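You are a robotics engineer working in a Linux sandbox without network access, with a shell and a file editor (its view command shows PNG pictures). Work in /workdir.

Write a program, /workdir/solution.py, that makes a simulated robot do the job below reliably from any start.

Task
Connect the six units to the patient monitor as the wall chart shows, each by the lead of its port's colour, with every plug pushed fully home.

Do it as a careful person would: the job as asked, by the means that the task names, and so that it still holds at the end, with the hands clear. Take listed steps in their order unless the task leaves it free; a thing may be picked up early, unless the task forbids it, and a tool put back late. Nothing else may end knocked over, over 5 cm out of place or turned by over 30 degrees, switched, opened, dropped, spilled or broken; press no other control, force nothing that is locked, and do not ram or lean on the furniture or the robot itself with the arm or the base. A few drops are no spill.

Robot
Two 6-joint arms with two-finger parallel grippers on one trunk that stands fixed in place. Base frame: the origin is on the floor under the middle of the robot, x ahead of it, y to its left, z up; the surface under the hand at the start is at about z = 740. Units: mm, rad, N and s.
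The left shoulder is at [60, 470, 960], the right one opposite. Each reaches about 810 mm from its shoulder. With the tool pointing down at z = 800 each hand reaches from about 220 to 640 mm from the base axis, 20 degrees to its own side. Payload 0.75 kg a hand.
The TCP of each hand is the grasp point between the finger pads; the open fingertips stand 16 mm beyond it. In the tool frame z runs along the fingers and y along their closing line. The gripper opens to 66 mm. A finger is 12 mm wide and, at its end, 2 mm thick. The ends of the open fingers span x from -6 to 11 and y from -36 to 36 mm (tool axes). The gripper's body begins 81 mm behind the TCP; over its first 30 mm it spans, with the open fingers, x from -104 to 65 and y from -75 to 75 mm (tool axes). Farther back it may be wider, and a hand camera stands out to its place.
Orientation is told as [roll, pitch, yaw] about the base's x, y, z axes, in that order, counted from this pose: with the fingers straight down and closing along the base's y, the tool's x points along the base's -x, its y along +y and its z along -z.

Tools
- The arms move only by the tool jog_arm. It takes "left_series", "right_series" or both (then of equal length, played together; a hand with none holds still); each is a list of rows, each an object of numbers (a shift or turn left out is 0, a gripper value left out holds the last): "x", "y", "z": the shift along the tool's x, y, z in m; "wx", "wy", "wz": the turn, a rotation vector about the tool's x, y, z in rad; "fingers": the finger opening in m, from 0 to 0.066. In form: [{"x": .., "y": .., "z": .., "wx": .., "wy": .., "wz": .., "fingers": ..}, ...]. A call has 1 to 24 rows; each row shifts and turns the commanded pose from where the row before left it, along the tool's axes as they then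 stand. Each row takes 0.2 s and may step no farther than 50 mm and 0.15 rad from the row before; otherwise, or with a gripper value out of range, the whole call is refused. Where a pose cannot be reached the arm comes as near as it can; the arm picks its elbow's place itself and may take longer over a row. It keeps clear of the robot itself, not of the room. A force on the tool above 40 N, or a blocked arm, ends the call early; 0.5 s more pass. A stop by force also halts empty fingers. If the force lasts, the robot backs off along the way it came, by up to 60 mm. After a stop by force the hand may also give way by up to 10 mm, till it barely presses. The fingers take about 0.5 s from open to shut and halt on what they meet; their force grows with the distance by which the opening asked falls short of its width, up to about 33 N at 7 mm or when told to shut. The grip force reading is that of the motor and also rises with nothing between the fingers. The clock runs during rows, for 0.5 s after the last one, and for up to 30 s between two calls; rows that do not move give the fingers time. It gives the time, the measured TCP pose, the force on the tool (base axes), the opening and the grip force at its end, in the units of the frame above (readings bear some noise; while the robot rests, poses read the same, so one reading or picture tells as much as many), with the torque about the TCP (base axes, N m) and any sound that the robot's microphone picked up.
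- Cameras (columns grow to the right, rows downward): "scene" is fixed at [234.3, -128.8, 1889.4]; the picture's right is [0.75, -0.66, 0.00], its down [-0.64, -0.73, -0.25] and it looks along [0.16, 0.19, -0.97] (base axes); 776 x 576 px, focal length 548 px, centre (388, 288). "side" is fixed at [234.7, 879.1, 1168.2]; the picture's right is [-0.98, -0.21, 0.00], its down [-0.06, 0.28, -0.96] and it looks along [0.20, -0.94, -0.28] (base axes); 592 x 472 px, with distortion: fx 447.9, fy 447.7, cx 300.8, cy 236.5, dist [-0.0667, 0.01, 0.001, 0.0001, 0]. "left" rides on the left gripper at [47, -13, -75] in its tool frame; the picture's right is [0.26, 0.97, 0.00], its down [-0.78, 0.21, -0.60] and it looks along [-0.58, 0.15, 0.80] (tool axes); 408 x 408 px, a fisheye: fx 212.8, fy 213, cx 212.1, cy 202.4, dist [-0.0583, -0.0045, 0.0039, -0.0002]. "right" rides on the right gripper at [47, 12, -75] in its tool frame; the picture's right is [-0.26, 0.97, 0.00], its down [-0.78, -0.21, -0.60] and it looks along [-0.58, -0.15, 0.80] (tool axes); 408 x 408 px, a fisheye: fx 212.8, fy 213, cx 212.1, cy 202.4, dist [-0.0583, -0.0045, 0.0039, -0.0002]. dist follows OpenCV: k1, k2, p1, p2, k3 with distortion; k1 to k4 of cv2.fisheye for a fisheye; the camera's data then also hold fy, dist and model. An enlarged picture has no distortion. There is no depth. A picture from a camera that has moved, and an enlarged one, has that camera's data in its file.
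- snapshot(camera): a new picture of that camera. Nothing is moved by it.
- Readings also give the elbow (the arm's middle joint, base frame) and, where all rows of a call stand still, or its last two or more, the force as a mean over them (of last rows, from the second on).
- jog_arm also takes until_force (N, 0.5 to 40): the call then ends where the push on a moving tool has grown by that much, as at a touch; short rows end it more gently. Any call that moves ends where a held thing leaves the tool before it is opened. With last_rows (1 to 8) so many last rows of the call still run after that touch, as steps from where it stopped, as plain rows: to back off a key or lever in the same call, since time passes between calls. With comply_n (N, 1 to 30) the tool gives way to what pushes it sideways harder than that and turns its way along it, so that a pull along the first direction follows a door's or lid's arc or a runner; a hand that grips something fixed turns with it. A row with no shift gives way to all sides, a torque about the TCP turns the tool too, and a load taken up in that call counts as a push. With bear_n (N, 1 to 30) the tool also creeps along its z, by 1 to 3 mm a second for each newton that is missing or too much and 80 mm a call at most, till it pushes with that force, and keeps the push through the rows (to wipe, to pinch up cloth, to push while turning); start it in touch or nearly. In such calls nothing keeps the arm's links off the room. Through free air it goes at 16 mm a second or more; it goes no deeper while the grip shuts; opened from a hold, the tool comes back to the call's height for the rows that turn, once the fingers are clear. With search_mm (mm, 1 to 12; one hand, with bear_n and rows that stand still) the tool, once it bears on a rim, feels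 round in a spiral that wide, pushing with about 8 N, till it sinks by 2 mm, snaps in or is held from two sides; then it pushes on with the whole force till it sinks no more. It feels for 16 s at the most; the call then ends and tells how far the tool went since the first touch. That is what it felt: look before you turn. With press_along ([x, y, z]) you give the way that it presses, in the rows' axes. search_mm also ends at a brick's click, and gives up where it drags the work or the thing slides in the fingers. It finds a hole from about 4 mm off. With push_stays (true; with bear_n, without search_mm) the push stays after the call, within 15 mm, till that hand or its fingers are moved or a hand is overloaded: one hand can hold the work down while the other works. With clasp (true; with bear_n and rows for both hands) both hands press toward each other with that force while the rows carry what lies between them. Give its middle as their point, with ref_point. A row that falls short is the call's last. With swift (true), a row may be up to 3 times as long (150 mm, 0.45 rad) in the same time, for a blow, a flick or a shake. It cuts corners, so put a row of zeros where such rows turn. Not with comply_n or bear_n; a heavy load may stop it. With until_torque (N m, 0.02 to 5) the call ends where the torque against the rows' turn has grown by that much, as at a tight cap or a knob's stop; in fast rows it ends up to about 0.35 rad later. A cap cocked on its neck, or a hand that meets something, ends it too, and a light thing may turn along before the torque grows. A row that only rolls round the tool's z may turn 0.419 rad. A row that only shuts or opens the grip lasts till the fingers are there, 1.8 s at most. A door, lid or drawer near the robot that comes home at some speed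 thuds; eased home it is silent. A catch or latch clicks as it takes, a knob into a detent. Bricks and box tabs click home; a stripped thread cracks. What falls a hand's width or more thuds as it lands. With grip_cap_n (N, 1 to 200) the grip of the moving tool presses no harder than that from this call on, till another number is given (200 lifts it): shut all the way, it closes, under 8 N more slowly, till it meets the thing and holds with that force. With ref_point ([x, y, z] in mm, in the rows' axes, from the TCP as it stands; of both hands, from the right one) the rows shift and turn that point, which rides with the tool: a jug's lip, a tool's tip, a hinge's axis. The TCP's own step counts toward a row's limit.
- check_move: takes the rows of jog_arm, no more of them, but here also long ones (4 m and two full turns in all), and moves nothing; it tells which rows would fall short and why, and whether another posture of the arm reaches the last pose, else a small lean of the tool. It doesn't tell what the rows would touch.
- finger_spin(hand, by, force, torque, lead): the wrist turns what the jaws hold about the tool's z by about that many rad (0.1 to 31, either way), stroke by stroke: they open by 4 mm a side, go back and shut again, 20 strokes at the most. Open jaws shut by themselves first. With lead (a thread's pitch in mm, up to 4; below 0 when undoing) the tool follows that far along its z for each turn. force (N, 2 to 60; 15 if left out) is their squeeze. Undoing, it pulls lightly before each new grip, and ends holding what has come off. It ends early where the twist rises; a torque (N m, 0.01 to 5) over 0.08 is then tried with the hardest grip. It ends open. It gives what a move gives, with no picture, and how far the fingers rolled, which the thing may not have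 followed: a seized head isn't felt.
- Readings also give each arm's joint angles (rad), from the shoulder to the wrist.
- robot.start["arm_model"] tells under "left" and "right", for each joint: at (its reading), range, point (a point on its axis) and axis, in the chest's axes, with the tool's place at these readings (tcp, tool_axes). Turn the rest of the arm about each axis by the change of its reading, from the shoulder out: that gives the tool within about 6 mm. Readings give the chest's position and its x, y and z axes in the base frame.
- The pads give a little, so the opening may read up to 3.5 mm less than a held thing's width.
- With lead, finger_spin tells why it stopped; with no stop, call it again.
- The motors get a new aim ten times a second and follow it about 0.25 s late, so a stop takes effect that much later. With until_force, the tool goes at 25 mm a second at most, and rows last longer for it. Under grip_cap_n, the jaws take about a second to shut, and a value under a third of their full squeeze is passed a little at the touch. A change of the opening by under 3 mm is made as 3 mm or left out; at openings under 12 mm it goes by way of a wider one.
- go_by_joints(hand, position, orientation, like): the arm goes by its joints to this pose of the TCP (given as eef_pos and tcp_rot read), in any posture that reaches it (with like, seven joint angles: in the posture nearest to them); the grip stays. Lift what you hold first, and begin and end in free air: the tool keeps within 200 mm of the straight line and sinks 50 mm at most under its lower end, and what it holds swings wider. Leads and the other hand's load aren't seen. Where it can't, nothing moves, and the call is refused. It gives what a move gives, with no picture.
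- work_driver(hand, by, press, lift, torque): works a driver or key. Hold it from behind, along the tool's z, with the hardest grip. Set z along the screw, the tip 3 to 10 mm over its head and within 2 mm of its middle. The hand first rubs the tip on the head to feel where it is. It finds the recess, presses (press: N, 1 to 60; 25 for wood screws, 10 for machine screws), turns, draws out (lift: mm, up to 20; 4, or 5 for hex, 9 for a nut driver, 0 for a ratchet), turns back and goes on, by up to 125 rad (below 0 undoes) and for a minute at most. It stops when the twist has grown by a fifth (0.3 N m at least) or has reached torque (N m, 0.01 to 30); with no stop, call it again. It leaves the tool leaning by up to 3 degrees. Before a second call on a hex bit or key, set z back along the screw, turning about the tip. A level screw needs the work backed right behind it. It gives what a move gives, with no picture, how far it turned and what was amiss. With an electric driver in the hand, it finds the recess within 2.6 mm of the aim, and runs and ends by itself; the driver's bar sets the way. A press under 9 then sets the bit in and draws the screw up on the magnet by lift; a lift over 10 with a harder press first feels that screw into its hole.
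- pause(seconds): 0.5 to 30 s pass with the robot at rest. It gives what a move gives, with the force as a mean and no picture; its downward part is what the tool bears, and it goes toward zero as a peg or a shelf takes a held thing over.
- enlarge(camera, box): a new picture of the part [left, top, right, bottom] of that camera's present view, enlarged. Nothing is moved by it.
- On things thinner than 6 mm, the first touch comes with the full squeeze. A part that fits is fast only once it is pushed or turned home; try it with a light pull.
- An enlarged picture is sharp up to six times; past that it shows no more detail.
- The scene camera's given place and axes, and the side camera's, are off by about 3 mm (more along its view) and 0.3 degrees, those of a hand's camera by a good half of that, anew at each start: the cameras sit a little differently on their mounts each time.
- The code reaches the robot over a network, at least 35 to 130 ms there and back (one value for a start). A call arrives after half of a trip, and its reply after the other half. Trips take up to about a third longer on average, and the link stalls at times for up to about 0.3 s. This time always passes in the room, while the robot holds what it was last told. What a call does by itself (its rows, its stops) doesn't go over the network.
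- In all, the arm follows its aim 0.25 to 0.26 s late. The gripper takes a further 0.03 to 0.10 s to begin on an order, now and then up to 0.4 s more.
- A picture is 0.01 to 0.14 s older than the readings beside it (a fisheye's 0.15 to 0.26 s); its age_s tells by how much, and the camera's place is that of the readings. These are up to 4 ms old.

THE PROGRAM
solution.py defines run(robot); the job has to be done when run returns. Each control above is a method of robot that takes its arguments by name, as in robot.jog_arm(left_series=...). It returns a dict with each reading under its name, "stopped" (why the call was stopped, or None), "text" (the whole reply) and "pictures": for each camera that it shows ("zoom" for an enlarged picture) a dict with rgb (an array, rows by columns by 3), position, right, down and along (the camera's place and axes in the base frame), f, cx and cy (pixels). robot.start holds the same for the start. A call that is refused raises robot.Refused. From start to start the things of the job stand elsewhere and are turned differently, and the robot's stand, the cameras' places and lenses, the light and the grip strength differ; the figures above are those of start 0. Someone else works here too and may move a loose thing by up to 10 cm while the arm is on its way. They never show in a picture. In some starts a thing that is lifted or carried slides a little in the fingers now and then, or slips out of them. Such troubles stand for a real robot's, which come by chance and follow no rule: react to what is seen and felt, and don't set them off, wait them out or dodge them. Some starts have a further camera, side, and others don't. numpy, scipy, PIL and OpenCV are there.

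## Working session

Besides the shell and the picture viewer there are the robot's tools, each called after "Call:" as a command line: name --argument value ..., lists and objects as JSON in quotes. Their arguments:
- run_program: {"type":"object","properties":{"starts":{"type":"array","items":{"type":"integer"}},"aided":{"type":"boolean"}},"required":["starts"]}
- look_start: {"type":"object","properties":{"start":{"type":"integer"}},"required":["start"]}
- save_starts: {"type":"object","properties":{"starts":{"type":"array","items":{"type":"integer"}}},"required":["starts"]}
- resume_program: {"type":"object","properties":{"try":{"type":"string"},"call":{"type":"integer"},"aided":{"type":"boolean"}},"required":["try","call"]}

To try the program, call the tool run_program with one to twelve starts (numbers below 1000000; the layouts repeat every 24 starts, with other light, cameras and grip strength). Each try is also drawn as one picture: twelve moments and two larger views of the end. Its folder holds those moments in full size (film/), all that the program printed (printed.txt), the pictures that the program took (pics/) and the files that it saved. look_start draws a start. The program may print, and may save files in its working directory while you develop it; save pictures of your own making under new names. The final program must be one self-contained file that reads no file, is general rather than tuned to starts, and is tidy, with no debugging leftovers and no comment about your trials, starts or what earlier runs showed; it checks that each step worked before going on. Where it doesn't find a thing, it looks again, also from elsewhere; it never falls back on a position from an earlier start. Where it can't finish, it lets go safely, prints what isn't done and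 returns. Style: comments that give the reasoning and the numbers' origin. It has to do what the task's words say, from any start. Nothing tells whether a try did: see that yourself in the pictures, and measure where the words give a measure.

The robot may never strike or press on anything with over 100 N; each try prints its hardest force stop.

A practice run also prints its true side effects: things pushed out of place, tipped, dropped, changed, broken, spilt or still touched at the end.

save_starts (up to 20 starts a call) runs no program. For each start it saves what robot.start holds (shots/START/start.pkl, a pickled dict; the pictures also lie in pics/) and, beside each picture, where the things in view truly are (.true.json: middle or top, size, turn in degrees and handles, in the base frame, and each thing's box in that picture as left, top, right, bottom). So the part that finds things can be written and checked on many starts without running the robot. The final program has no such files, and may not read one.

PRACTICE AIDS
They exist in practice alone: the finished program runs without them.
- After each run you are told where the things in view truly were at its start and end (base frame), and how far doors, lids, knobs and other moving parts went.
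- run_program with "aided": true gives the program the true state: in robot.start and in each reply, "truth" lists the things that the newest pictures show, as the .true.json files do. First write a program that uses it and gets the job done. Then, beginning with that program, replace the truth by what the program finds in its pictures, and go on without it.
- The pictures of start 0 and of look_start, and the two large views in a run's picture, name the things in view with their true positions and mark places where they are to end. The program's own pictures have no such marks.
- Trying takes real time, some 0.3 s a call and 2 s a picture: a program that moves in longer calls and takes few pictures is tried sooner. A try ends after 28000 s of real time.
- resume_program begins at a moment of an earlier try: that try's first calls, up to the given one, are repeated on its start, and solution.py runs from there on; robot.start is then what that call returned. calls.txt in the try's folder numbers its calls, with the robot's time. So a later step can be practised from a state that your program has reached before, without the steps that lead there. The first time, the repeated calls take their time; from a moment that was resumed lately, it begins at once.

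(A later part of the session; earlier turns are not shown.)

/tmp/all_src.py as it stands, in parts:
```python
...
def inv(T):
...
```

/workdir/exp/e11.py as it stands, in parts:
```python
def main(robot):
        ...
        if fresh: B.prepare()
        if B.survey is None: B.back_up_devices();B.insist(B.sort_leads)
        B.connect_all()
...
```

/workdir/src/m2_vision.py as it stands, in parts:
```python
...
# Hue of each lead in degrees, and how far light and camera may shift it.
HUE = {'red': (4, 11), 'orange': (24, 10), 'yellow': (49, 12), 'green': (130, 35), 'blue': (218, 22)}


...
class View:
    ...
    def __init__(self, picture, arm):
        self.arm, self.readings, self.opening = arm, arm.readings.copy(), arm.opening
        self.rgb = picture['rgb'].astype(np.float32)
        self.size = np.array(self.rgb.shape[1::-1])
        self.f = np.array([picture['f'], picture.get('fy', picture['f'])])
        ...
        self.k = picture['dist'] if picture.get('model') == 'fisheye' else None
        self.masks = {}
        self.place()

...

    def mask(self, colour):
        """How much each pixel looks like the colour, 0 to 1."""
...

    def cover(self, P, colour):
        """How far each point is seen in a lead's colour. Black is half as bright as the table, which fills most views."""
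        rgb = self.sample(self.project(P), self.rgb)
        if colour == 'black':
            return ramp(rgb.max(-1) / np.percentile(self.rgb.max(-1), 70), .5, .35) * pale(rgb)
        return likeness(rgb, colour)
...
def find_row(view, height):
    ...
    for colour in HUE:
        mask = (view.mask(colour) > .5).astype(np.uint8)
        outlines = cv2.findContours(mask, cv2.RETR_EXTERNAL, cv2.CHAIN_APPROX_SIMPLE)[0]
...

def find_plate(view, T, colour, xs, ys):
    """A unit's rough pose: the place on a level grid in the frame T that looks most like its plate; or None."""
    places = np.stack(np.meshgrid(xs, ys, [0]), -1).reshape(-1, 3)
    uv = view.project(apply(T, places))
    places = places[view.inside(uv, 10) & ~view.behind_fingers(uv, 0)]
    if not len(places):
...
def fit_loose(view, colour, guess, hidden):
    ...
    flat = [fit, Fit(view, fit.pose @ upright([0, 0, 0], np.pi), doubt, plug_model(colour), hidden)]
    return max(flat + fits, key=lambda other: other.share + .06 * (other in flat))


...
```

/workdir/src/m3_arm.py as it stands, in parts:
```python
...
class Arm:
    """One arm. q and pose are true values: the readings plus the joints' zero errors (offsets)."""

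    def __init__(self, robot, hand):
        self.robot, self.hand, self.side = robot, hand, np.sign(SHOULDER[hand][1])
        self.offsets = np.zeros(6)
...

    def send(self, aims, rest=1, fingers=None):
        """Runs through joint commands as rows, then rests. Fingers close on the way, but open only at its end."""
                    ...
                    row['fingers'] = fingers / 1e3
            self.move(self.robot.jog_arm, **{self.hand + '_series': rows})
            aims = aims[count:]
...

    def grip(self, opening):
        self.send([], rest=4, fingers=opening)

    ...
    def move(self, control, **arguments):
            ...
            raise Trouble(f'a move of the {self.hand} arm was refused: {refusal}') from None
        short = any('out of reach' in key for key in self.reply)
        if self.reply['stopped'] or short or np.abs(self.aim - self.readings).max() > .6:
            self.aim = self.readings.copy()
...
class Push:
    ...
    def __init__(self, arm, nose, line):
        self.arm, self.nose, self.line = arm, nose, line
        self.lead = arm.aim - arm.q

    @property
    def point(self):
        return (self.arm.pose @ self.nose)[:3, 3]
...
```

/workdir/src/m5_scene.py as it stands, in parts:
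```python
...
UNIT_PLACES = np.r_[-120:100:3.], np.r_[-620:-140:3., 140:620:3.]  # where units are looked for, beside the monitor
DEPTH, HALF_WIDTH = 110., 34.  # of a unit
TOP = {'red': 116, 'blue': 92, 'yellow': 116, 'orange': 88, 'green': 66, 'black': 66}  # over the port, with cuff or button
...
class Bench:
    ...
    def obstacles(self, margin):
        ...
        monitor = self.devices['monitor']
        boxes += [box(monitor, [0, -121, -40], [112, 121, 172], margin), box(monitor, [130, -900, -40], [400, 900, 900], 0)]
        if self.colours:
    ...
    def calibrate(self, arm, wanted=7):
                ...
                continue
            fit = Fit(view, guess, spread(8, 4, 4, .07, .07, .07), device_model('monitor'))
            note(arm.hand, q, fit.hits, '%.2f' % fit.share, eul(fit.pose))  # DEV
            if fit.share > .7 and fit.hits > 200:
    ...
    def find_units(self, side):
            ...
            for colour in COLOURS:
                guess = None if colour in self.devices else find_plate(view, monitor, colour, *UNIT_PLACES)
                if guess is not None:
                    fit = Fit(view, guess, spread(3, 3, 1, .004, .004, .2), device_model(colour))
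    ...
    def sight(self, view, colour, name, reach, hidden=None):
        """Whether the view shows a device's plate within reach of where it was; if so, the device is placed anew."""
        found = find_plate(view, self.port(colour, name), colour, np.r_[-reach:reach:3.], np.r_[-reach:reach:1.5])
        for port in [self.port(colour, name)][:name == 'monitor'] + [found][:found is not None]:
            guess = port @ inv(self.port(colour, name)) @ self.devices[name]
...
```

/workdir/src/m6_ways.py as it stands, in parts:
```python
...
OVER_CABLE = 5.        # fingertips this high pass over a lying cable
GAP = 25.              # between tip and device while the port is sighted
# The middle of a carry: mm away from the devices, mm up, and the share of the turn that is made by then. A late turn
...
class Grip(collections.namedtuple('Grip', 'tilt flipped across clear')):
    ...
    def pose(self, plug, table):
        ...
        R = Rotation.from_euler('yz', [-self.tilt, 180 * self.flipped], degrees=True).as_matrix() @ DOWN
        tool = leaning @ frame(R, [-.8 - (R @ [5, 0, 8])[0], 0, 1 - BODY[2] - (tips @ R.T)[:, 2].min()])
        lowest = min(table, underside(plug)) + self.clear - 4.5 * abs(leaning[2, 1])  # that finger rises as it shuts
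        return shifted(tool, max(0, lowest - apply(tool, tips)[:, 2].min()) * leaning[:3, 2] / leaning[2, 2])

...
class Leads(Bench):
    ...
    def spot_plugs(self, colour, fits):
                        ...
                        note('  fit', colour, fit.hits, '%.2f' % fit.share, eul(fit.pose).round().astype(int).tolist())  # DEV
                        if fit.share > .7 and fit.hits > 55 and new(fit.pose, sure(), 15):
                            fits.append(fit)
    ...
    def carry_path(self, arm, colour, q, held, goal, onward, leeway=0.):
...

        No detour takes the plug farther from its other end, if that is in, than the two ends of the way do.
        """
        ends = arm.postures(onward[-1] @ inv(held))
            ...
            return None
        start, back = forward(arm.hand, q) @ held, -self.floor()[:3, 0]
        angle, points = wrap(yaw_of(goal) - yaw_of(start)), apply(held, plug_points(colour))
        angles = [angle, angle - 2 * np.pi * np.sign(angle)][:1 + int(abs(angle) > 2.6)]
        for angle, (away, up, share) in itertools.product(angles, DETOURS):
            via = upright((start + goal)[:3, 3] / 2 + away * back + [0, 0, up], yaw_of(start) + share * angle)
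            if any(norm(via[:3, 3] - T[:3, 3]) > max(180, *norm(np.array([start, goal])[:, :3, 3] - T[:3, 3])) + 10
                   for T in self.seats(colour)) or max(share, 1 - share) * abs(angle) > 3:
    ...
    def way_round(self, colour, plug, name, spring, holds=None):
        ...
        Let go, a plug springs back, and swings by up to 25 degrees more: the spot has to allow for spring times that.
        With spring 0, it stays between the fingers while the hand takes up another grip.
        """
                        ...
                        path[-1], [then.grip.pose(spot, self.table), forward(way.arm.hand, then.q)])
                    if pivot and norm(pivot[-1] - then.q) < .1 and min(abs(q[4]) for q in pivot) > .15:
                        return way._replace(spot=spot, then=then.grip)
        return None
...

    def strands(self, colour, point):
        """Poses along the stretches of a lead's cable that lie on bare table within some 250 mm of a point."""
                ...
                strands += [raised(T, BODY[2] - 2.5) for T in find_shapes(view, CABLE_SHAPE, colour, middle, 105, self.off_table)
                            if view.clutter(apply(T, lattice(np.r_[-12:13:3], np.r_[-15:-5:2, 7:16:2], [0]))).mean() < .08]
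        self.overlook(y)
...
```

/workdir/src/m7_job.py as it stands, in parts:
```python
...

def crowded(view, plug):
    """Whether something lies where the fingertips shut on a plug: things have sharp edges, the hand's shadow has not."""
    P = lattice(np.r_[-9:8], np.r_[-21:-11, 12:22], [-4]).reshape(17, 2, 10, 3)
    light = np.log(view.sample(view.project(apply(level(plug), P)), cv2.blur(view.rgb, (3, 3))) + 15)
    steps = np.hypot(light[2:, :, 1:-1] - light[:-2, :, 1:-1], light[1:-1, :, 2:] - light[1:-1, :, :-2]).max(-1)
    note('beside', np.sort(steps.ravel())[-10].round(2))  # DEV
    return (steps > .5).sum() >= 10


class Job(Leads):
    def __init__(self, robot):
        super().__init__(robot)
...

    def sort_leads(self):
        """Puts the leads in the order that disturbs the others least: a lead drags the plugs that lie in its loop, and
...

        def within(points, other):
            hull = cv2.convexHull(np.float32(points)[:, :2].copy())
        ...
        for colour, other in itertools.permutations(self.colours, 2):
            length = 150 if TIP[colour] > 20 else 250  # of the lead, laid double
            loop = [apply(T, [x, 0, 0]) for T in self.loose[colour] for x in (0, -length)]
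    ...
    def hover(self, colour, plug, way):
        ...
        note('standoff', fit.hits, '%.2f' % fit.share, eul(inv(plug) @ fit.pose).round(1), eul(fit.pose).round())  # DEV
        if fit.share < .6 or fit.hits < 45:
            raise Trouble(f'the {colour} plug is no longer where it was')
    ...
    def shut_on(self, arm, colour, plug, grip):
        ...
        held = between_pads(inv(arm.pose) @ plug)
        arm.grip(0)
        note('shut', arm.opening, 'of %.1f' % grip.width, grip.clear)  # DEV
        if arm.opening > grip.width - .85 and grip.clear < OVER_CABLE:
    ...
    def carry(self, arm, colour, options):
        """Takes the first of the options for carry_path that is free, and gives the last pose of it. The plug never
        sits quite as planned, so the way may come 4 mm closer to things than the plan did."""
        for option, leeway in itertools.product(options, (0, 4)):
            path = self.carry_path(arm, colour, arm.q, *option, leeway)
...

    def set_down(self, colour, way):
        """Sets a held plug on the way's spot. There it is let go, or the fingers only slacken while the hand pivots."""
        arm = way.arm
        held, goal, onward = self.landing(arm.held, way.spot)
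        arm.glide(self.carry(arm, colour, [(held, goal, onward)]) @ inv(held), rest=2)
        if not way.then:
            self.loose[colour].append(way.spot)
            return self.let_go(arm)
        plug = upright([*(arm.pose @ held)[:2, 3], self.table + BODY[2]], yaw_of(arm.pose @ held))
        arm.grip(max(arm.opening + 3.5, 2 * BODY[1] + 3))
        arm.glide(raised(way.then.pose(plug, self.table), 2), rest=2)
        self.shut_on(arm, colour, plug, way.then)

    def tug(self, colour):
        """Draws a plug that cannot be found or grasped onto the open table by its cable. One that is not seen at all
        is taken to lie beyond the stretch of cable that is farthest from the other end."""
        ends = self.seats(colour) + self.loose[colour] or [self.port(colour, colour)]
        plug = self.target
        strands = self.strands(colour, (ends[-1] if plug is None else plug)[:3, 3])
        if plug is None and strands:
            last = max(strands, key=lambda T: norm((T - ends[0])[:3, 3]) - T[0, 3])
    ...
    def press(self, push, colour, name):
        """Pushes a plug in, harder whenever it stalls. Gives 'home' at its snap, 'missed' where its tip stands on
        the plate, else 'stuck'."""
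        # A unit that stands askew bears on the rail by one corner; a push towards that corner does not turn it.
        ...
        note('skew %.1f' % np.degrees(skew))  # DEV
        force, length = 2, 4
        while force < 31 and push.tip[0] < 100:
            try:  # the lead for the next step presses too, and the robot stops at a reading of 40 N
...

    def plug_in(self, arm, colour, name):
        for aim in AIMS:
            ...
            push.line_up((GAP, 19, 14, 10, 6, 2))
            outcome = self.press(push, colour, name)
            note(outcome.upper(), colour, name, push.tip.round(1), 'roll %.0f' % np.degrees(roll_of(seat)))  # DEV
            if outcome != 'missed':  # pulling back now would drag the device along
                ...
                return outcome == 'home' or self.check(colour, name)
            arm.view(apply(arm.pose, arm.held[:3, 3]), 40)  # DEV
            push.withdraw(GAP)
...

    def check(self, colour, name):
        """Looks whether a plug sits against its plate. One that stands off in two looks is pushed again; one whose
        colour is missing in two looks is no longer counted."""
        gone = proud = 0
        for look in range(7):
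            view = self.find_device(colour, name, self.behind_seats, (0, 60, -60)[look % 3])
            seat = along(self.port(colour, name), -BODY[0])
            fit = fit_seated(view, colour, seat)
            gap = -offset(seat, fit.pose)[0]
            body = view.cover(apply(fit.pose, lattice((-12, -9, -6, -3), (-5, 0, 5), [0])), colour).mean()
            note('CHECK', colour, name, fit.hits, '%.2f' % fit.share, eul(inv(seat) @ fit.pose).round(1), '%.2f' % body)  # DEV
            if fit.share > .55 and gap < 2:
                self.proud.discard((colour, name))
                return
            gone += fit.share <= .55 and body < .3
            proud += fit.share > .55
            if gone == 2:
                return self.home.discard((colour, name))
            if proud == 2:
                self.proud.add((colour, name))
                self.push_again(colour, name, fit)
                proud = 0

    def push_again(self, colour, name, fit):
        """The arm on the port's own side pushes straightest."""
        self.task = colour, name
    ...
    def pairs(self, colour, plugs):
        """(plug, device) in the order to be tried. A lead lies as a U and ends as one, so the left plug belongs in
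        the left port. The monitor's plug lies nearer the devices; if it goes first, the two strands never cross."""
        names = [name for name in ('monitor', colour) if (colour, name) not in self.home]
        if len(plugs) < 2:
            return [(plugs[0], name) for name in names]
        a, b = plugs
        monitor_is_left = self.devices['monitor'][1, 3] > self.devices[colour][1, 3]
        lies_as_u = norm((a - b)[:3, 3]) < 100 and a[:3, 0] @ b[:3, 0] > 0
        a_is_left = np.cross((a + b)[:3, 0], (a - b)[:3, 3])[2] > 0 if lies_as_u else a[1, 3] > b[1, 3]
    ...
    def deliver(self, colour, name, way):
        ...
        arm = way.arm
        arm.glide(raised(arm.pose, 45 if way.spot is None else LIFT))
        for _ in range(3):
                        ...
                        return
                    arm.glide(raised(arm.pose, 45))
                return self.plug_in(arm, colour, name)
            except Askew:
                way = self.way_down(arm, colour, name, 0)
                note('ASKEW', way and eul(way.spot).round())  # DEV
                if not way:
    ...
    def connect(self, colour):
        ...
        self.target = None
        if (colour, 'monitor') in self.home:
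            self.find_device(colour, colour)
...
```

View /workdir/v/b.png

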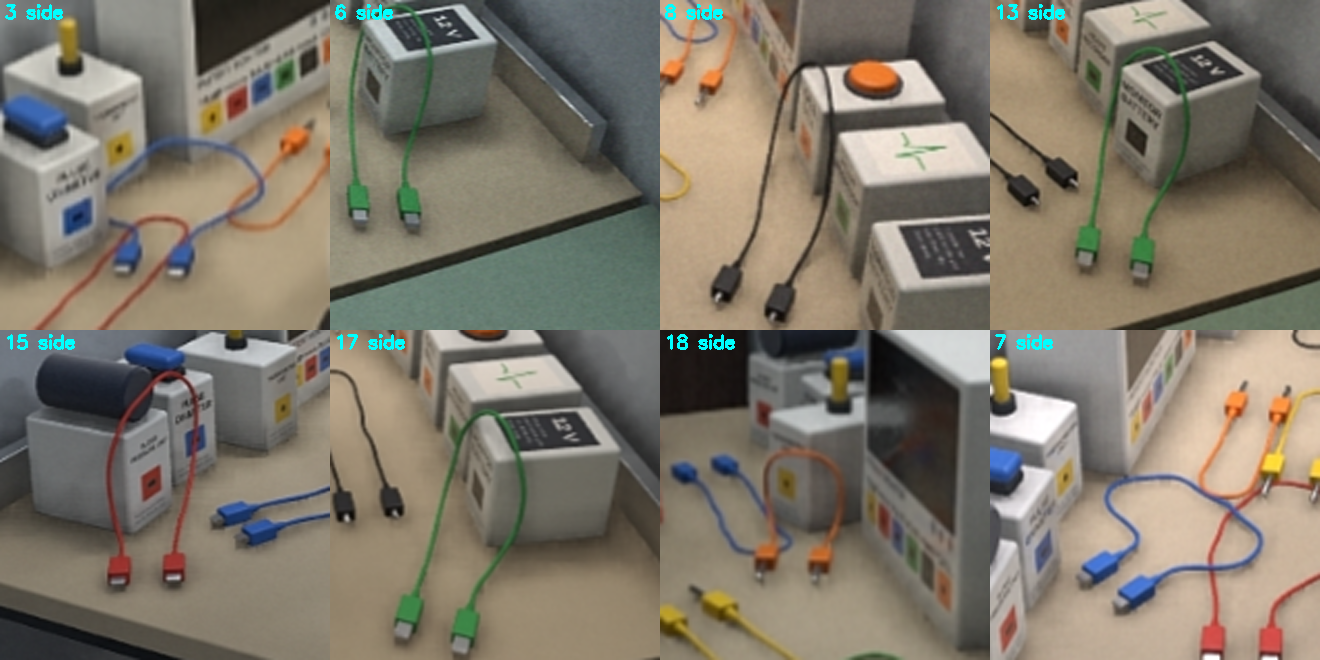

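View /workdir/v/a.png

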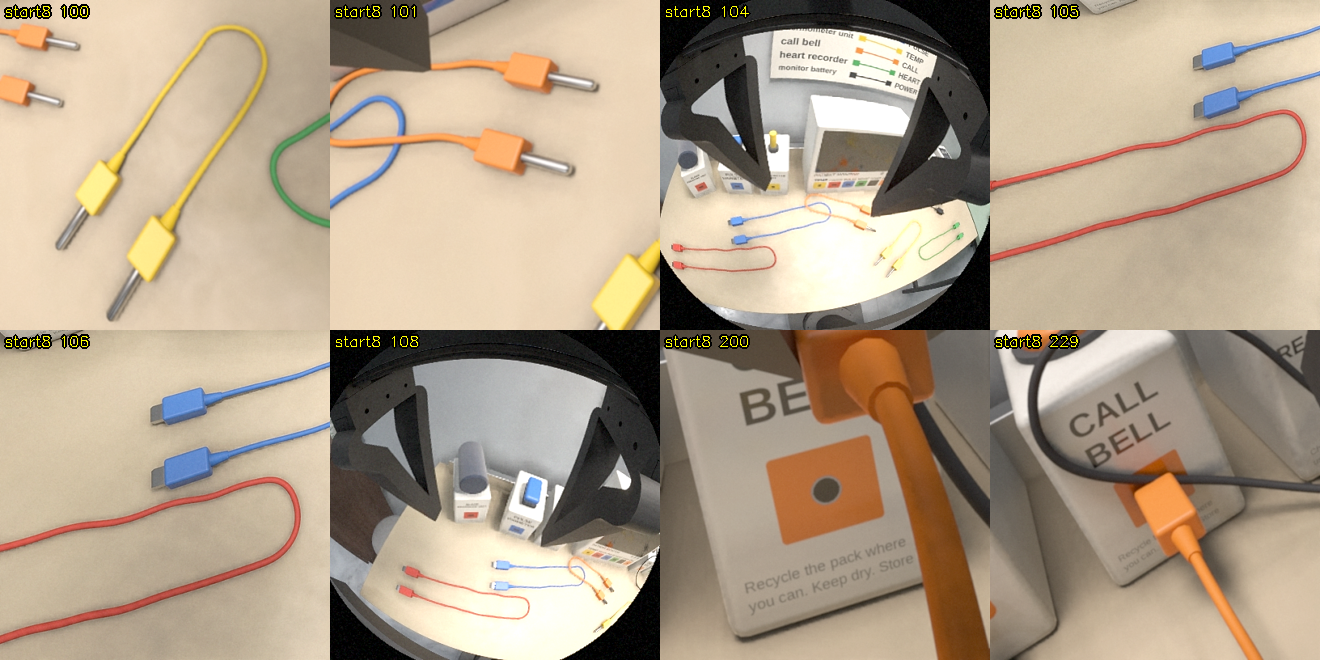

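```bash
cd /workdir && export OMP_NUM_THREADS=1; grep -n "^TIP\|^BODY\|^ROW\|^ROUND\|^PLATE\|^RELIEF" src/m1_geom.py; grep -n "^def " src/m1_geom.py | cut -d' ' -f2- | tr '\n' ' '; ./nt.sh 036_start5 535 625 "  fit\|push\| port " | cut -c1-120; ./nt.sh 036_start5 535 546 | cut -c1-80; ./nt.sh 036_start8 296 375 "  fit\|push\| port " | cut -c1-120;./nt.sh 036_start8 296 306 | cut -c1-80; python3 pv.py 4 330 "036_start5:[(540,546)]" "036_start8:[(296,303)]"
```

```text
15:PLATE = (30., 26.)                  # the coloured plate round each port
16:ROW = {'yellow': 90., 'red': 54., 'blue': 18., 'green': -18., 'black': -54., 'orange': -90.}  # plates on the monitor
18:BODY = np.array([14., 9., 7.])      # half sizes of a plug's body
19:RELIEF = 12.                        # the cone between body and cable
20:TIP = {'yellow': 30., 'red': 9., 'blue': 9., 'green': 13., 'black': 9.5, 'orange': 30.}
21:ROUND = ('yellow', 'black', 'orange')  # these tips go in at any roll
frame(R=np.eye(3), t=(0, 0, 0)): turn(v): turn_of(R): inv(T): apply(T, P): norm(v): unit(v): wrap(a): nudge(T, d): offset(A, B): adjoint(T): shifted(T, d): along(T, x, y=0., z=0.): upright(p, yaw): yaw_of(T): roll_of(T): rolled(T, angle): level(T): raised(T, height): lattice(*axes): spread(*sigma): about(axis, angle): links(hand, q): forward(hand, q): jacobian(hand, q): postures(hand, T): nearest(hand, T, q): weight_torque(hand, q): 535 HOME black black [11.4 -0.2 -0.4] roll 0
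560 TROUBLE no loose green plug was found
581 TROUBLE no loose green plug was found
597 TUG green [377 2 747 0 0 70] [372 -47 747 0 0 70] right [20 0 0 2] [357 -126 747 0 0 70]
605 cable 1.8
621 ROUND green monitor [391 -260 747 -6 17 -121] right [30 0 20 2] [391 -260 -81] pivot
624 standoff 140 0.99 [1.6 -2.2 4.3 6.3 -2.5 -0.1] [388 -261 751 0 15 -121]
624 beside 0.27
535 push 1.5 17 [11.4 -0.2 -0.4 0.2 -0 -0.3] [-17 -10 4] 1.00 16.8 heard: snap
535 HOME black black [11.4 -0.2 -0.4] roll 0
543 fit green 46 0.37 [372, -224, 759, 72, -8, 122]
543 fit green 32 0.52 [385, -232, 761, -15, 28, 55]
544 fit green 24 0.33 [375, -234, 768, -39, 19, 119]
544 fit green 25 0.40 [394, -223, 744, -32, 20, 55]
319 TROUBLE no loose yellow plug was found
346 TROUBLE no loose yellow plug was found
363 TUG yellow [198 52 747 0 0 10] [246 67 747 0 0 10] left [0 1 0 2] [411 24 747 0 0 10]
371 cable 2.4
298 fit yellow 58 0.61 [385, 106, 757, 98, 1, 50]
298 fit yellow 23 0.40 [282, 73, 737, 78, -9, -161]
299 fit yellow 55 0.61 [413, 119, 739, 90, 10, 36]
299 fit yellow 23 0.38 [283, 71, 746, 77, -9, -162]
299 fit yellow 53 0.58 [361, 93, 740, -74, 20, 29]
302 fit yellow 57 0.45 [319, 77, 735, -85, 8, -4]
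302 fit yellow 47 0.45 [297, 73, 751, 64, 0, -174]
302 fit yellow 55 0.59 [384, 106, 748, -79, 3, 49]
303 fit yellow 57 0.63 [405, 109, 764, 89, 10, 35]
303 fit yellow 41 0.49 [330, 82, 747, -81, -1, 6]
303 fit yellow 42 0.53 [284, 76, 735, 63, 9, -173]
306 fit yellow 48 0.70 [476, 139, 743, 87, 10, 12]
306 fit yellow 41 0.57 [329, 82, 763, 92, 22, -178]
306 fit yellow 52 0.38 [398, 99, 747, 93, -22, -134]
```

View /workdir/v/a.png

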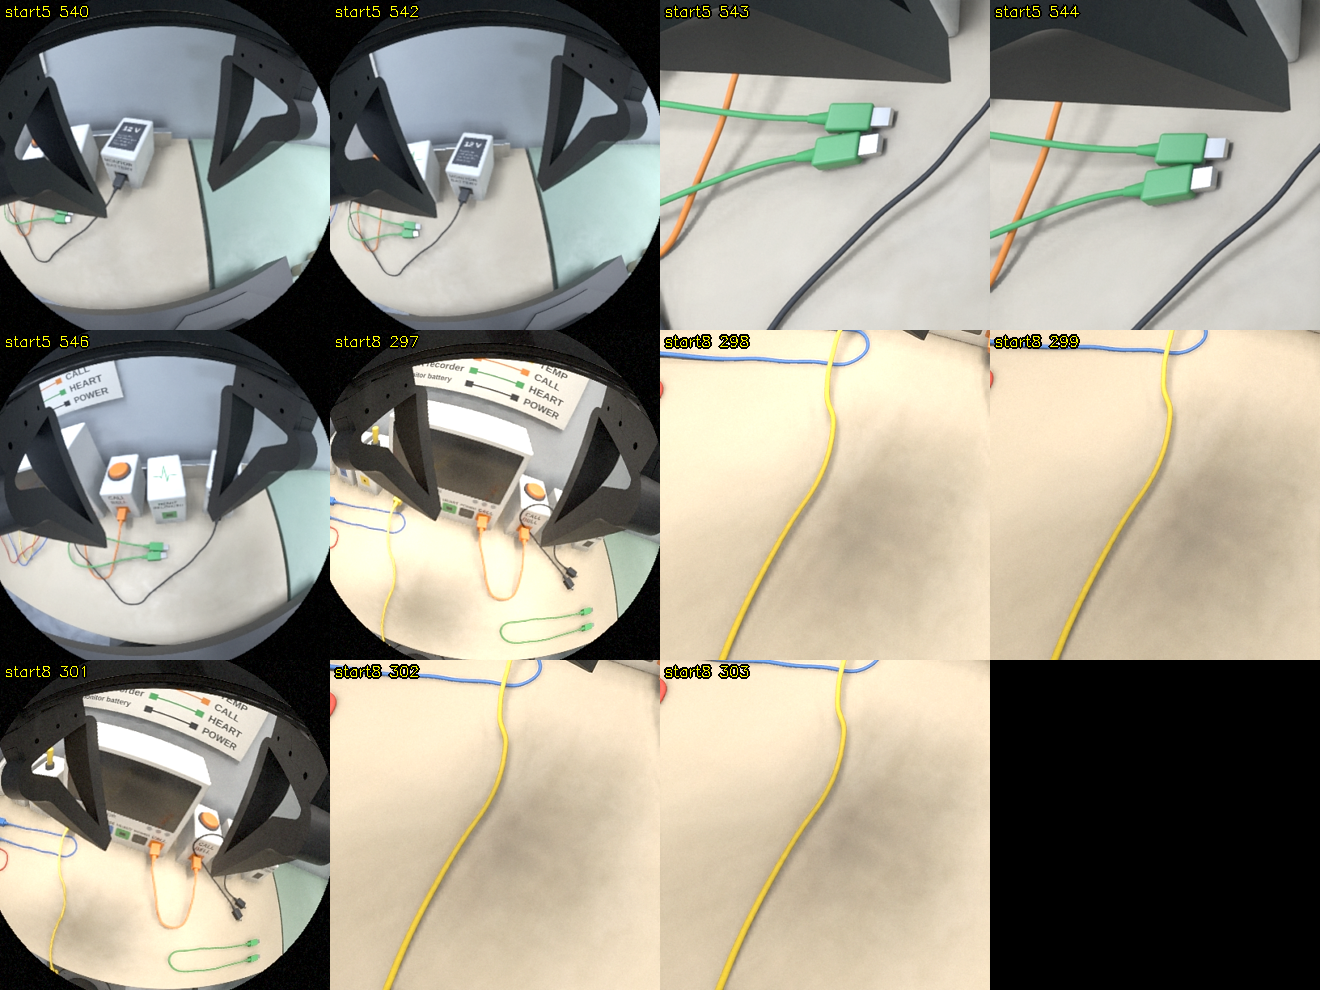

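```bash
cd /workdir && cp -r src src_036 && cat > e.py <<'E'
from ed import *
# white balance
sub('m2_vision.py',"""HUE = {'red': (4, 11), 'orange': (24, 10), 'yellow': (49, 12), 'green': (130, 35), 'blue': (218, 22)}
""","""HUE = {'red': (4, 11), 'orange': (24, 10), 'yellow': (48, 12), 'green': (125, 35), 'blue': (219, 22)}
WHITE = np.array([1.03, 1, .95])  # the tint of the monitor's face that these hues go with
""")
sub('m2_vision.py',"""        self.rgb = picture['rgb'].astype(np.float32)
""","""        self.rgb = np.float32(np.minimum(picture['rgb'] * arm.gains, 255 * arm.gains.min()))  # glare stays white
""")
sub('m2_vision.py',"""        self.masks = {}
""","")
cut('m2_vision.py',"    def mask(self, colour):","    def cover(",'''    def balance(self, P, share):
        """Takes a share of the camera's colour cast out of this and all later views; P are mostly white points."""
        uv = self.project(P)
        whites = self.sample(uv, self.rgb)[self.inside(uv) & ~self.behind_fingers(uv)]
        if len(whites) > len(P) / 2:
            cast = (np.median(whites, 0) + 1) / WHITE
            change = (cast.mean() / cast) ** share
            self.arm.gains, self.rgb = self.arm.gains * change, self.rgb * np.float32(change)

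''')
sub('m2_vision.py',"(view.mask(colour) > .5)","(likeness(view.rgb, colour) > .5)")
sub('m5_scene.py',"""            fit = Fit(view, guess, spread(8, 4, 4, .07, .07, .07), device_model('monitor'))
""","""            view.balance(apply(guess, lattice([0], np.r_[-100:101:4], np.r_[18:42:4])), 1 / (count + 1))
            fit = Fit(view, guess, spread(8, 4, 4, .07, .07, .07), device_model('monitor'))
""")
sub('m3_arm.py',"""    \"\"\"One arm. q and pose are true values: the readings plus the joints' zero errors (offsets).\"\"\"
""","""    \"\"\"One arm. q and pose are true values: the readings plus the joints' zero errors (offsets).\"\"\"
    gains = np.ones(3)  # of its camera's red, green and blue
    snapped = False     # whether a plug was heard to snap in since the last push began
""")
sub('m3_arm.py',"""        short = any('out of reach' in key for key in self.reply)
""","""        self.snapped |= 'heard: snap' in self.reply['text']
        short = any('out of reach' in key for key in self.reply)
""")
sub('m3_arm.py',"""        self.lead = arm.aim - arm.q

    @property
    def point""","""        self.lead, arm.snapped = arm.aim - arm.q, False

    @property
    def point""")
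sub('m3_arm.py',"def send(self, aims, rest=1, fingers=None):","def send(self, aims, rest=1, fingers=None, **options):")
sub('m3_arm.py',"**{self.hand + '_series': rows})","**{self.hand + '_series': rows}, **options)")
sub('m3_arm.py',"""    def grip(self, opening):
        self.send([], rest=4, fingers=opening)""","""    def grip(self, opening, force=200):
        self.send([], rest=4, fingers=opening, grip_cap_n=force)""")
# the other port of the same colour
sub('m2_vision.py','''def find_plate(view, T, colour, xs, ys):
    """A unit's rough pose: the place on a level grid in the frame T that looks most like its plate; or None."""
    places = np.stack(np.meshgrid(xs, ys, [0]), -1).reshape(-1, 3)
    uv = view.project(apply(T, places))
    places = places[view.inside(uv, 10) & ~view.behind_fingers(uv, 0)]''','''def find_plate(view, T, colour, xs, ys, other):
    """The place on a level grid in the frame T that looks most like a plate, bar the colour's other port; or None."""
    places = np.stack(np.meshgrid(xs, ys, [0]), -1).reshape(-1, 3)
    uv = view.project(apply(T, places))
    places = places[view.inside(uv, 10) & ~view.behind_fingers(uv, 0) & (norm(apply(inv(other) @ T, places)) > 50)]''')
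sub('m5_scene.py',"""                guess = None if colour in self.devices else find_plate(view, monitor, colour, *UNIT_PLACES)
""","""                if colour in self.devices:
                    continue
                guess = find_plate(view, monitor, colour, *UNIT_PLACES, self.port(colour, 'monitor'))
""")
sub('m5_scene.py',"""np.r_[-reach:reach:3.], np.r_[-reach:reach:1.5])
""","""np.r_[-reach:reach:3.], np.r_[-reach:reach:1.5],
                           self.port(colour, colour if name == 'monitor' else 'monitor'))
""")
# a fit must be filled with the colour
sub('m2_vision.py',"""    return max(flat + fits, key=lambda other: other.share + .06 * (other in flat))
""","""    for other in flat + fits:  # a cable's edges can pass for a plug's, but it does not fill them
        inside = apply(other.pose, lattice(np.r_[-10:11:4], (-6, -2, 2, 6), (-4, 0, 4)))
        seen = ~view.behind_fingers(view.project(inside), 0) & ~hidden(view, inside)
        other.share *= ramp(((view.cover(inside, colour) > .2) & seen).sum() / max(1, seen.sum()), .4, .7)
    return max(flat + fits, key=lambda other: other.share + .06 * (other in flat))
""")
E
python3 e.py; grep -h "heard" runs/036*/notes.txt | sed 's/.*heard/heard/' | sort | uniq -c; cat > t28.py <<'E'
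from rec import *
import collections
c=collections.Counter()
for s in (0,1,2,3,4,5,8,10):
    R=Rec('036_start%d'%s)
    for i,(n,k,r) in enumerate(R.log):
        for l in r['text'].split('\n'):
            if 'heard' in l and (l.strip()!='heard: snap' or i not in R.calls('HOME|AGAIN home')): print(s,i,l)
    out=[]
    for l in R.notes:
        m=re.match(r'(\d+) standoff (\d+) (\S+) \[.*?\] \[(.*?)\]',l)
        if m and R.colour(int(m[1]))=='black':
            v=R.view(int(m[1]));T=fromeul(np.array(m[4].split(),float));P=apply(T,lattice(np.r_[-10:11:4], (-6, -2, 2, 6), (-4, 0, 4)))
            out.append('%.2f/%.2f'%((v.cover(P,'black')>.2).mean(),np.percentile(v.sample(v.project(P),v.rgb).max(-1),80)/np.percentile(v.rgb.max(-1),70)))
        m=re.match(r'(\d+)   fit black (\d+) (0.9\d|1.00) (.*)',l)
        if m:
            v=R.view(int(m[1]));T=fromeul(np.array(eval(m[4]),float));P=apply(T,lattice(np.r_[-10:11:4], (-6, -2, 2, 6), (-4, 0, 4)))
            out.append('f%.2f/%.2f'%((v.cover(P,'black')>.2).mean(),np.percentile(v.sample(v.project(P),v.rgb).max(-1),80)/np.percentile(v.rgb.max(-1),70)))
    print(s,*sorted(out,key=lambda t:-float(t[-4:]))[:6])
E
OMP_NUM_THREADS=1 python3 t28.py
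```

```text
     68 heard: snap
0 f1.00/0.29 f1.00/0.29
1 208 heard: snap
1 f0.17/0.57 f0.17/0.51 f0.43/0.50 f0.53/0.48 f0.64/0.48 f1.00/0.45
2 f0.39/0.49 f0.83/0.47 1.00/0.43 1.00/0.35
3 f0.92/0.46 f1.00/0.44 f0.93/0.43 1.00/0.39 f1.00/0.37 1.00/0.25
4 f1.00/0.39 f1.00/0.34
5 f0.08/0.64 f0.00/0.63 f0.32/0.49 f1.00/0.36 1.00/0.34 1.00/0.33
8 f0.93/0.44 f1.00/0.42 0.93/0.42 0.94/0.38 f0.96/0.36 f0.99/0.36
10 f0.08/0.52 f0.21/0.50 f0.83/0.46 f0.97/0.43 1.00/0.43 f0.97/0.41
```

```bash
cd /workdir && cat > e.py <<'E'
from ed import *
sub('m2_vision.py','''    def cover(self, P, colour):
        """How far each point is seen in a lead's colour. Black is half as bright as the table, which fills most views."""
''','''    def cover(self, P, colour, black=.5):
        """How far each point is seen in a lead's colour. Against the table, which fills most views, black is half as
        bright; a glossy top two thirds."""
''')
sub('m2_vision.py',"70), .5, .35) * pale(rgb)","70), black, black - .15) * pale(rgb)")
sub('m2_vision.py',"view.cover(inside, colour) > .2","view.cover(inside, colour, .8) > .2")

# ways
sub('m6_ways.py',"""        lowest = min(table, underside(plug)) + self.clear - 4.5 * abs(leaning[2, 1])  # that finger rises as it shuts
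""","""        lean = abs(leaning[2, 1])  # the lower finger rises as it shuts, and the upper one must not pass over the plug
        lowest = min(table, underside(plug)) + min(self.clear, max(1.5, 9 - 16 * lean)) - 4.5 * lean
""")
cut('m6_ways.py',"        for angle, (away, up, share) in itertools.product(angles, DETOURS):","            if any(norm(via","""        middle = (start + goal)[:3, 3] / 2
        vias = [(middle + away * back + [0, 0, up], share) for away, up, share in DETOURS]
        (x, y, _), (_, y_goal, _) = apply(inv(floor), np.array([start, goal])[:, :3, 3])
        if not self.seats(colour) and (y_goal - y) * (start[:3, 0] @ floor[:3, 1]) > 40:
            vias[:0] = [(apply(floor, [min(x + nearer, -80), y_goal, LIFT + 5]), share)
                        for nearer in (0, 50) for share in (.5, .2, .9)]
        for angle, (point, share) in itertools.product(angles, vias):
            via = upright(point, yaw_of(start) + share * angle)
""")
sub('m6_ways.py',"""        start, back = forward(arm.hand, q) @ held, -self.floor()[:3, 0]
""","""        start, floor = forward(arm.hand, q) @ held, self.floor()
""")
sub('m6_ways.py',"middle + away * back + [0, 0, up]","middle - away * floor[:3, 0] + [0, 0, up]")
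sub('m6_ways.py',"""        No detour takes the plug farther from its other end, if that is in, than the two ends of the way do.
""","""        A lead's first plug, if it points towards the goal's side, goes along the table before it turns in, so that its
        cable is not drawn across the second plug. No detour takes that one farther from the first than the two ends of
        its way do.
""")
sub('m6_ways.py',"if fit.share > .7 and fit.hits > 55 and","if fit.share > .55 and fit.hits > 55 and")
sub('m6_ways.py',"""                    if pivot and norm(pivot[-1] - then.q) < .1 and min(abs(q[4]) for q in pivot) > .15:
""","""                    if (pivot and norm(pivot[-1] - then.q) < .1 and min(abs(q[4]) for q in pivot) > .15
                            and self.free(way.arm, 0, opening=RELEASE_OPENING)(np.array(pivot)).all()):
""")
sub('m6_ways.py',"With spring 0, it stays between the fingers while the hand takes up another grip.","With spring 0, it stays in the fingers while the hand pivots on it.")
sub('m6_ways.py',"""    def strands(self, colour, point):""",'''    def prop(self, colour):
        """Where a long lead's loop runs into a device, and so must lie on top of it; or None."""
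        points = np.reshape([apply(T, lattice(np.r_[-40:-151:-10], [0], [0])) for T in self.loose[colour]], (-1, 3))
        for name in self.colours:
            inside = (np.abs(apply(inv(self.devices[name]), points) - [DEPTH / 2, 0, 0]) < [DEPTH / 2 - 5, HALF_WIDTH, 99]).all(1)
            if inside.any() and colour not in SHORT:
                return points[inside].mean(0)

    def way_off(self, colour, prop):
        """(plug, way) that draws a loop off its prop: the plug nearer the robot goes farther from it."""
        for gain, plug in itertools.product((100, 60), sorted(self.loose[colour], key=lambda T: T[0, 3])):
            holds = self.holds(plug, shifting_grips(colour, plug), self.arms)
            for spot, _, _ in self.spots(colour, plug, 'monitor'):
                if norm(spot[:3, 3] - prop) > norm(plug[:3, 3] - prop) + gain and spot[0, 3] < plug[0, 3] - gain / 2:
                    for way, held, lifted in holds:
                        if self.carry_path(way.arm, colour, lifted, *self.landing(held, spot)):
                            return plug, way._replace(spot=spot)
        raise Trouble(f'the {colour} lead cannot be drawn off the unit that it lies on')

    def strands(self, colour, point):''')
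sub('m6_ways.py',"[0]))).mean() < .08]","[0]))).mean() < .2]")
sub('m1_geom.py',"ROUND = (","SHORT = ('yellow', 'orange')           # these leads are 300 mm long, the others 500\nROUND = (")

# job
cut('m7_job.py',"def crowded(view, plug):","class Job(Leads)",'''def crowded(view, plug):
    """Whether something lies where the fingertips shut on a plug: things have sharp edges, shadows have not."""
    P = apply(level(plug), lattice(np.r_[-9:8], np.r_[-21:-11, 12:22], [-4]).reshape(17, 2, 10, 3))
    light = np.log(view.sample(view.project(P), cv2.blur(view.rgb, (3, 3))) + 15)
    steps = np.hypot(light[2:, :, 1:-1] - light[:-2, :, 1:-1], light[1:-1, :, 2:] - light[1:-1, :, :-2]).max(-1)
    steps *= crosses_box(apply(inv(plug), view.eye), apply(inv(plug), P[1:-1, :, 1:-1]), [0, 0, 0], BODY + 2) > 1
    note('beside', np.sort(steps.ravel())[-10].round(2))  # DEV
    return (steps > .5).sum() >= 10


''')
cut('m7_job.py',"    def sort_leads(self):","        def within(points",'''    def find_leads(self):
        fits = {colour: [] for colour in COLOURS}
        for y in self.busy.side * np.array([360, 120, -120, -360]):
            self.overlook(y)
            for colour in COLOURS:
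                self.spot_plugs(colour, fits[colour])

    def draw_off(self, colour):
        """A loop that lies on top of a unit hangs across its port, where the unit's plug would pinch it."""
        prop = self.prop(colour)
        if prop is not None:
            save(self)  # DEV
            self.locate(colour)
            plug, way = self.way_off(colour, prop)
            note('ROUND', colour, 'off', eul(plug).round(), way.arm.hand, np.round(way.grip), eul(way.spot)[[0, 1, 5]].round())  # DEV
            self.task = colour, 'monitor'
            self.grasp(colour, self.hover(colour, plug, way), way)
            self.deliver(*self.task, way)

    def sort_leads(self):
        """Puts the leads in the order that disturbs the others least: a lead drags the plugs that lie in its loop, and
        its cable comes to hang over those that lie between it and its ports."""
''')
sub('m7_job.py',"length = 150 if TIP[colour] > 20 else 250","length = 150 if colour in SHORT else 250")
sub('m7_job.py',"if fit.share < .6 or fit.hits < 45:","if fit.share < .5 or fit.hits < 45:")
cut('m7_job.py',"    def set_down(self, colour, way):","    def tug(self",'''    def set_down(self, colour, way):
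        """Sets a held plug on the way's spot. There it is let go, or the hand pivots on it: in a grip of 3 N it cannot
        spring away, yet the table keeps it level."""
        arm = way.arm
        held, goal, onward = self.landing(arm.held, way.spot)
        arm.glide(self.carry(arm, colour, [(held, goal, onward)]) @ inv(held), rest=2)
        if not way.then:
            self.loose[colour].append(way.spot)
            return self.let_go(arm)
        plug = upright([*(arm.pose @ held)[:2, 3], self.table + BODY[2]], yaw_of(arm.pose @ held))
        tool = way.then.pose(plug, self.table)
        tool = shifted(tool, plug[:3, 0] * (apply(arm.pose - tool, PAD) @ plug[:3, 0]))
        arm.grip(0, 3)
        arm.glide(tool)
        self.reach_down(arm, tool)
        arm.held = between_pads(inv(arm.pose) @ plug)
        note('pivoted', arm.opening, arm.reply[arm.hand + '_gripper_force'], eul(inv(tool) @ arm.pose).round(1))  # DEV
        arm.grip(0)

''')
sub('m6_ways.py',"(R @ [5, 0, 8])[0]","(R @ PAD)[0]")
sub('m6_ways.py',"GAP = 25. ","PAD = np.array([5., 0, 8])  # the middle of what the pads touch of a plug, in the tool frame\nGAP = 25. ")
cut('m7_job.py',"        force, length = 2, 4\n","    def plug_in(",'''        arm, force, length = push.arm, 2, 4
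        monitor = [box(self.devices['monitor'], *MONITOR, 0)]
        while force < 36 and push.tip[0] < 100 and clearance(arm, arm.q, monitor, arm.opening)[0] > .5:
            try:  # the lead for the next step presses too, and the robot stops at a reading of 40 N
                made = push.step(length if norm(arm.force) < 28 else .5, force, slant)
            except Trouble:
                break
            if arm.snapped or norm(arm.force) > 37:
                break
            if made < 1.2 and force > 2 and push.tip[0] < FOUND[colour] + (force > 15):
                return False
            force, length = (force + (5 if force < 15 else 3), 1.5) if made < 1.5 else (force, 4 if force < 12 else 1.5)
        return True

    def leave(self, push, colour, name):
        """Lets go of a plug in its port; a tip that went deeper than it is long has slid the device."""
        self.devices[name] = along(self.devices[name], max(0, push.tip[0] - TIP[colour] - 1.5))
        self.home.add((colour, name))
        (self.proud.discard if push.arm.snapped else self.proud.add)((colour, name))
        self.let_go(push.arm)

''')
sub('m7_job.py','''        """Pushes a plug in, harder whenever it stalls. Gives 'home' at its snap, 'missed' where its tip stands on
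        the plate, else 'stuck'."""''','''        """Pushes a plug in, harder whenever it stalls, until it snaps or the hand is about to touch the monitor.
        Gives whether its tip found the hole."""''')
sub('m5_scene.py',"box(monitor, [0, -121, -40], [112, 121, 172], margin)","box(monitor, *MONITOR, margin)")
sub('m5_scene.py',"DEPTH, HALF_WIDTH =","MONITOR = [0, -121, -40], [112, 121, 172]  # its corners, from the middle of its ports\nDEPTH, HALF_WIDTH =")
cut('m7_job.py',"            outcome = self.press(push, colour, name)\n            note(outcome.upper()","            arm.view(apply(arm.pose, arm.held[:3, 3]), 40)",'''            entered = self.press(push, colour, name)
            note('HOME' if arm.snapped else 'STUCK' if entered else 'MISSED', colour, name, push.tip.round(1), 'roll %.0f' % np.degrees(roll_of(seat)))  # DEV
            if entered:  # pulling back now would drag the device along
                self.leave(push, colour, name)
                return arm.snapped or self.check(colour, name)
''')
cut('m7_job.py',"    def check(self, colour, name):","    def push_again(",'''    def check(self, colour, name):
        """Looks whether a plug sits against its plate. One that has not snapped in, or stands off in two looks, is
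        pushed again; one whose colour is missing in two looks is no longer counted."""
        key, gone, off, pushes = (colour, name), 0, 0, 0
        for look in range(7):
            view = self.find_device(colour, name, self.behind_seats, (0, 60, -60)[look % 3])
            seat = along(self.port(colour, name), -BODY[0])
            fit = fit_seated(view, colour, seat)
            gap = -offset(seat, fit.pose)[0]
            body = view.cover(apply(fit.pose, lattice((-12, -9, -6, -3), (-5, 0, 5), [0])), colour, .75).mean()
            note('CHECK', colour, name, fit.hits, '%.2f' % fit.share, eul(inv(seat) @ fit.pose).round(1), '%.2f' % body)  # DEV
            if fit.share < .55:
                gone += body < .3
                if gone == 2:
                    return self.home.discard(key)
            elif gap < 1.4 and (pushes or key not in self.proud):
                return self.proud.discard(key)
            elif pushes == 2:
                return
            elif (off := off + 1) > 1 or key in self.proud:
                self.proud.add(key)
                self.push_again(colour, name, fit)
                off, pushes = 0, pushes + 1

''')
sub('m7_job.py',"""        outcome = self.press(push, colour, name)
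        note('AGAIN', outcome)  # DEV""","""        self.press(push, colour, name)
        note('AGAIN', 'home' if arm.snapped else 'stuck')  # DEV""")
cut('m7_job.py','''        """(plug, device) in the order to be tried.''',"        if len(plugs) < 2:",'''        """(plug, device) in the order to be tried. A lead lies as a U and ends as one, so the left plug belongs in
        the left port. The farther port comes first: the other plug then trails on the side of its own port, and the two
        strands never cross."""
        monitor_is_left = self.devices['monitor'][1, 3] > self.devices[colour][1, 3]
        outward = np.mean([offset(self.port(colour, 'monitor'), T)[1] for T in plugs]) * (-1 if monitor_is_left else 1)
        names = [name for name in ('monitor', colour)[::1 if outward > 30 else -1] if (colour, name) not in self.home]
''')
sub('m7_job.py',"""        a, b = plugs
        monitor_is_left = self.devices['monitor'][1, 3] > self.devices[colour][1, 3]
""","""        a, b = plugs
""")
sub('m7_job.py',"arm.glide(raised(arm.pose, 45 if way.spot is None else LIFT))","""height = 45 if self.seats(colour) or colour not in SHORT else LIFT
        arm.glide(raised(arm.pose, height if way.spot is None else LIFT))""")
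sub('m7_job.py',"                    arm.glide(raised(arm.pose, 45))","                    arm.glide(raised(arm.pose, height))")
sub('m7_job.py',"""                way = self.way_down(arm, colour, name, 0)
""","""                slid = apply(inv(arm.held), PAD)[0] > 4  # pivoting mends only its pitch
                way = self.way_down(arm, colour, name, .5 * slid)
""")
sub('m7_job.py',"        if (colour, 'monitor') in self.home:\n            self.find_device","        if (colour, colour) not in self.home:\n            self.find_device")
sub('m7_job.py',"""            way = self.way_down(arm, colour, name, .5) or next((""","""            arm.grip(0)
            way = self.way_down(arm, colour, name, .5) or next((""")
sub('m7_job.py',"""                self.home.add(self.task)
""","""                self.home.add(self.task)
                self.proud.add(self.task)
""")
sub('m7_job.py',"len(self.home) == 2 * len(self.colours) and not self.proud","len(self.home - self.proud) == 2 * len(self.colours)")
sub('m7_job.py',"so the way may come 4 mm closer","so the way may come 3 mm closer")
sub('m7_job.py',"itertools.product(options, (0, 4))","itertools.product(options, (0, 3))")
sub('m7_job.py',"*self.landing(arm.held, spot), 4)","*self.landing(arm.held, spot), 3)")
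sub('m7_job.py',"""        job.back_up_devices()
        job.insist(job.sort_leads)
""","""        job.insist(job.find_leads)
        for colour in job.colours:
            job.insist(job.draw_off, colour)
        job.back_up_devices()
        job.sort_leads()
""")
sub('exp/e11.py',"if B.survey is None: B.back_up_devices();B.insist(B.sort_leads)","""if B.survey is None: B.insist(B.find_leads);B.todo=True
        if getattr(B,'todo',0):
            for c in B.colours: B.insist(B.draw_off,c)
            B.back_up_devices();B.sort_leads();B.todo=False""")
E
python3 e.py; cat > exp/e14.py <<'E'
def main(robot):
    B=again(robot)
    c=[c for c in B.colours if len(B.seats(c))<2][0]
    try: B.connect_lead(c);B.overlook(100*np.sign(B.devices[c][1,3]))
    except Abort: pass
    finally: print('home',len(B.home),B.proud)
E
python3 build.py common e14; for s in 0 4 8; do ls runs/036_start$s/state_*.pkl | sed 's/.*_//; s/.pkl//' | sort -n | tr '\n' ' '; echo; done
```

```text
2199 lines
48 162 178 213 234 251 271 319 344 373 392 414 432 
48 147 178 202 234 268 284 321 
58 109 133 178 200 231 246 272 293 320 347 377 399 422 445 461 476 492 507 522 541 558 581 
```

```bash
cd /workdir && python3 - <<'E'
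from ed import *
sub('m5_scene.py',"""        found = find_plate(view, self.port(colour, name), colour, np.r_[-reach:reach:3.], np.r_[-reach:reach:1.5],
                           self.port(colour, colour if name == 'monitor' else 'monitor'))
""","""        other = self.devices.get(colour, np.eye(4)) if name == 'monitor' else self.port(colour, 'monitor')
        found = find_plate(view, self.port(colour, name), colour, np.r_[-reach:reach:3.], np.r_[-reach:reach:1.5], other)
""")
E
python3 build.py common e14
```

```text
2199 lines
```

Call:
resume_program --try "036_start4" --call 147

```text
start 4: the program ran to its end; ended at 595 s after 219 calls; force stops 0; side effects: none; picture: runs/037_start4/film.png
truly, at the start (base frame, mm): red lead middle [429.0, 318.0, 743.0]; red plug middle [407.0, 459.0, 747.0], turned 0.0 degrees; red plug middle [453.0, 458.0, 747.0], turned 0.0 degrees; blue lead middle [470.0, 209.0, 744.0]; blue plug middle [429.0, 323.0, 747.0], turned 22.0 degrees; blue plug middle [472.0, 341.0, 747.0], turned 22.0 degrees; yellow lead middle [273.0, 20.0, 743.0]; yellow plug middle [271.0, 123.0, 747.0], turned -11.0 degrees; yellow plug middle [316.0, 114.0, 747.0], turned -11.0 degrees; orange lead middle [469.0, 138.0, 746.0]; orange plug middle [406.0, 63.0, 747.0], turned 143.0 degrees; orange plug middle [443.0, 36.0, 747.0], turned 143.0 degrees; green lead middle [252.0, -305.0, 743.0]; green plug middle [210.0, -418.0, 747.0], turned 154.0 degrees; green plug middle [251.0, -438.0, 747.0], turned 154.0 degrees; black lead middle [391.0, -159.0, 743.0]
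truly, at the end (base frame, mm): red lead middle [429.0, 318.0, 743.0]; red plug middle [407.0, 459.0, 747.0], turned 0.0 degrees; red plug middle [453.0, 458.0, 747.0], turned 0.0 degrees; blue lead middle [470.0, 209.0, 744.0]; blue plug middle [429.0, 323.0, 747.0], turned 22.0 degrees; blue plug middle [472.0, 341.0, 747.0], turned 22.0 degrees; yellow lead middle [272.0, 20.0, 743.0]; yellow plug middle [271.0, 123.0, 747.0], turned -11.0 degrees; yellow plug middle [316.0, 114.0, 747.0], turned -13.0 degrees; orange lead middle [374.0, -153.0, 768.0]; orange plug middle [448.0, -197.0, 780.0], turned -101.0 degrees; orange plug middle [467.0, -100.0, 780.0], turned -109.0 degrees; green lead middle [252.0, -305.0, 743.0]; green plug middle [210.0, -418.0, 747.0], turned 154.0 degrees; green plug middle [251.0, -438.0, 747.0], turned 154.0 degrees; black lead middle [390.0, -158.0, 743.0]
restored 036_start4/state_147.key 2.1
233 no loose orange plug was found
254 no loose orange plug was found
270 the orange lead cannot be taken by its cable
294 no loose orange plug was found
home 2 set()
calls 219 real 768 s, in calls 698 s
```

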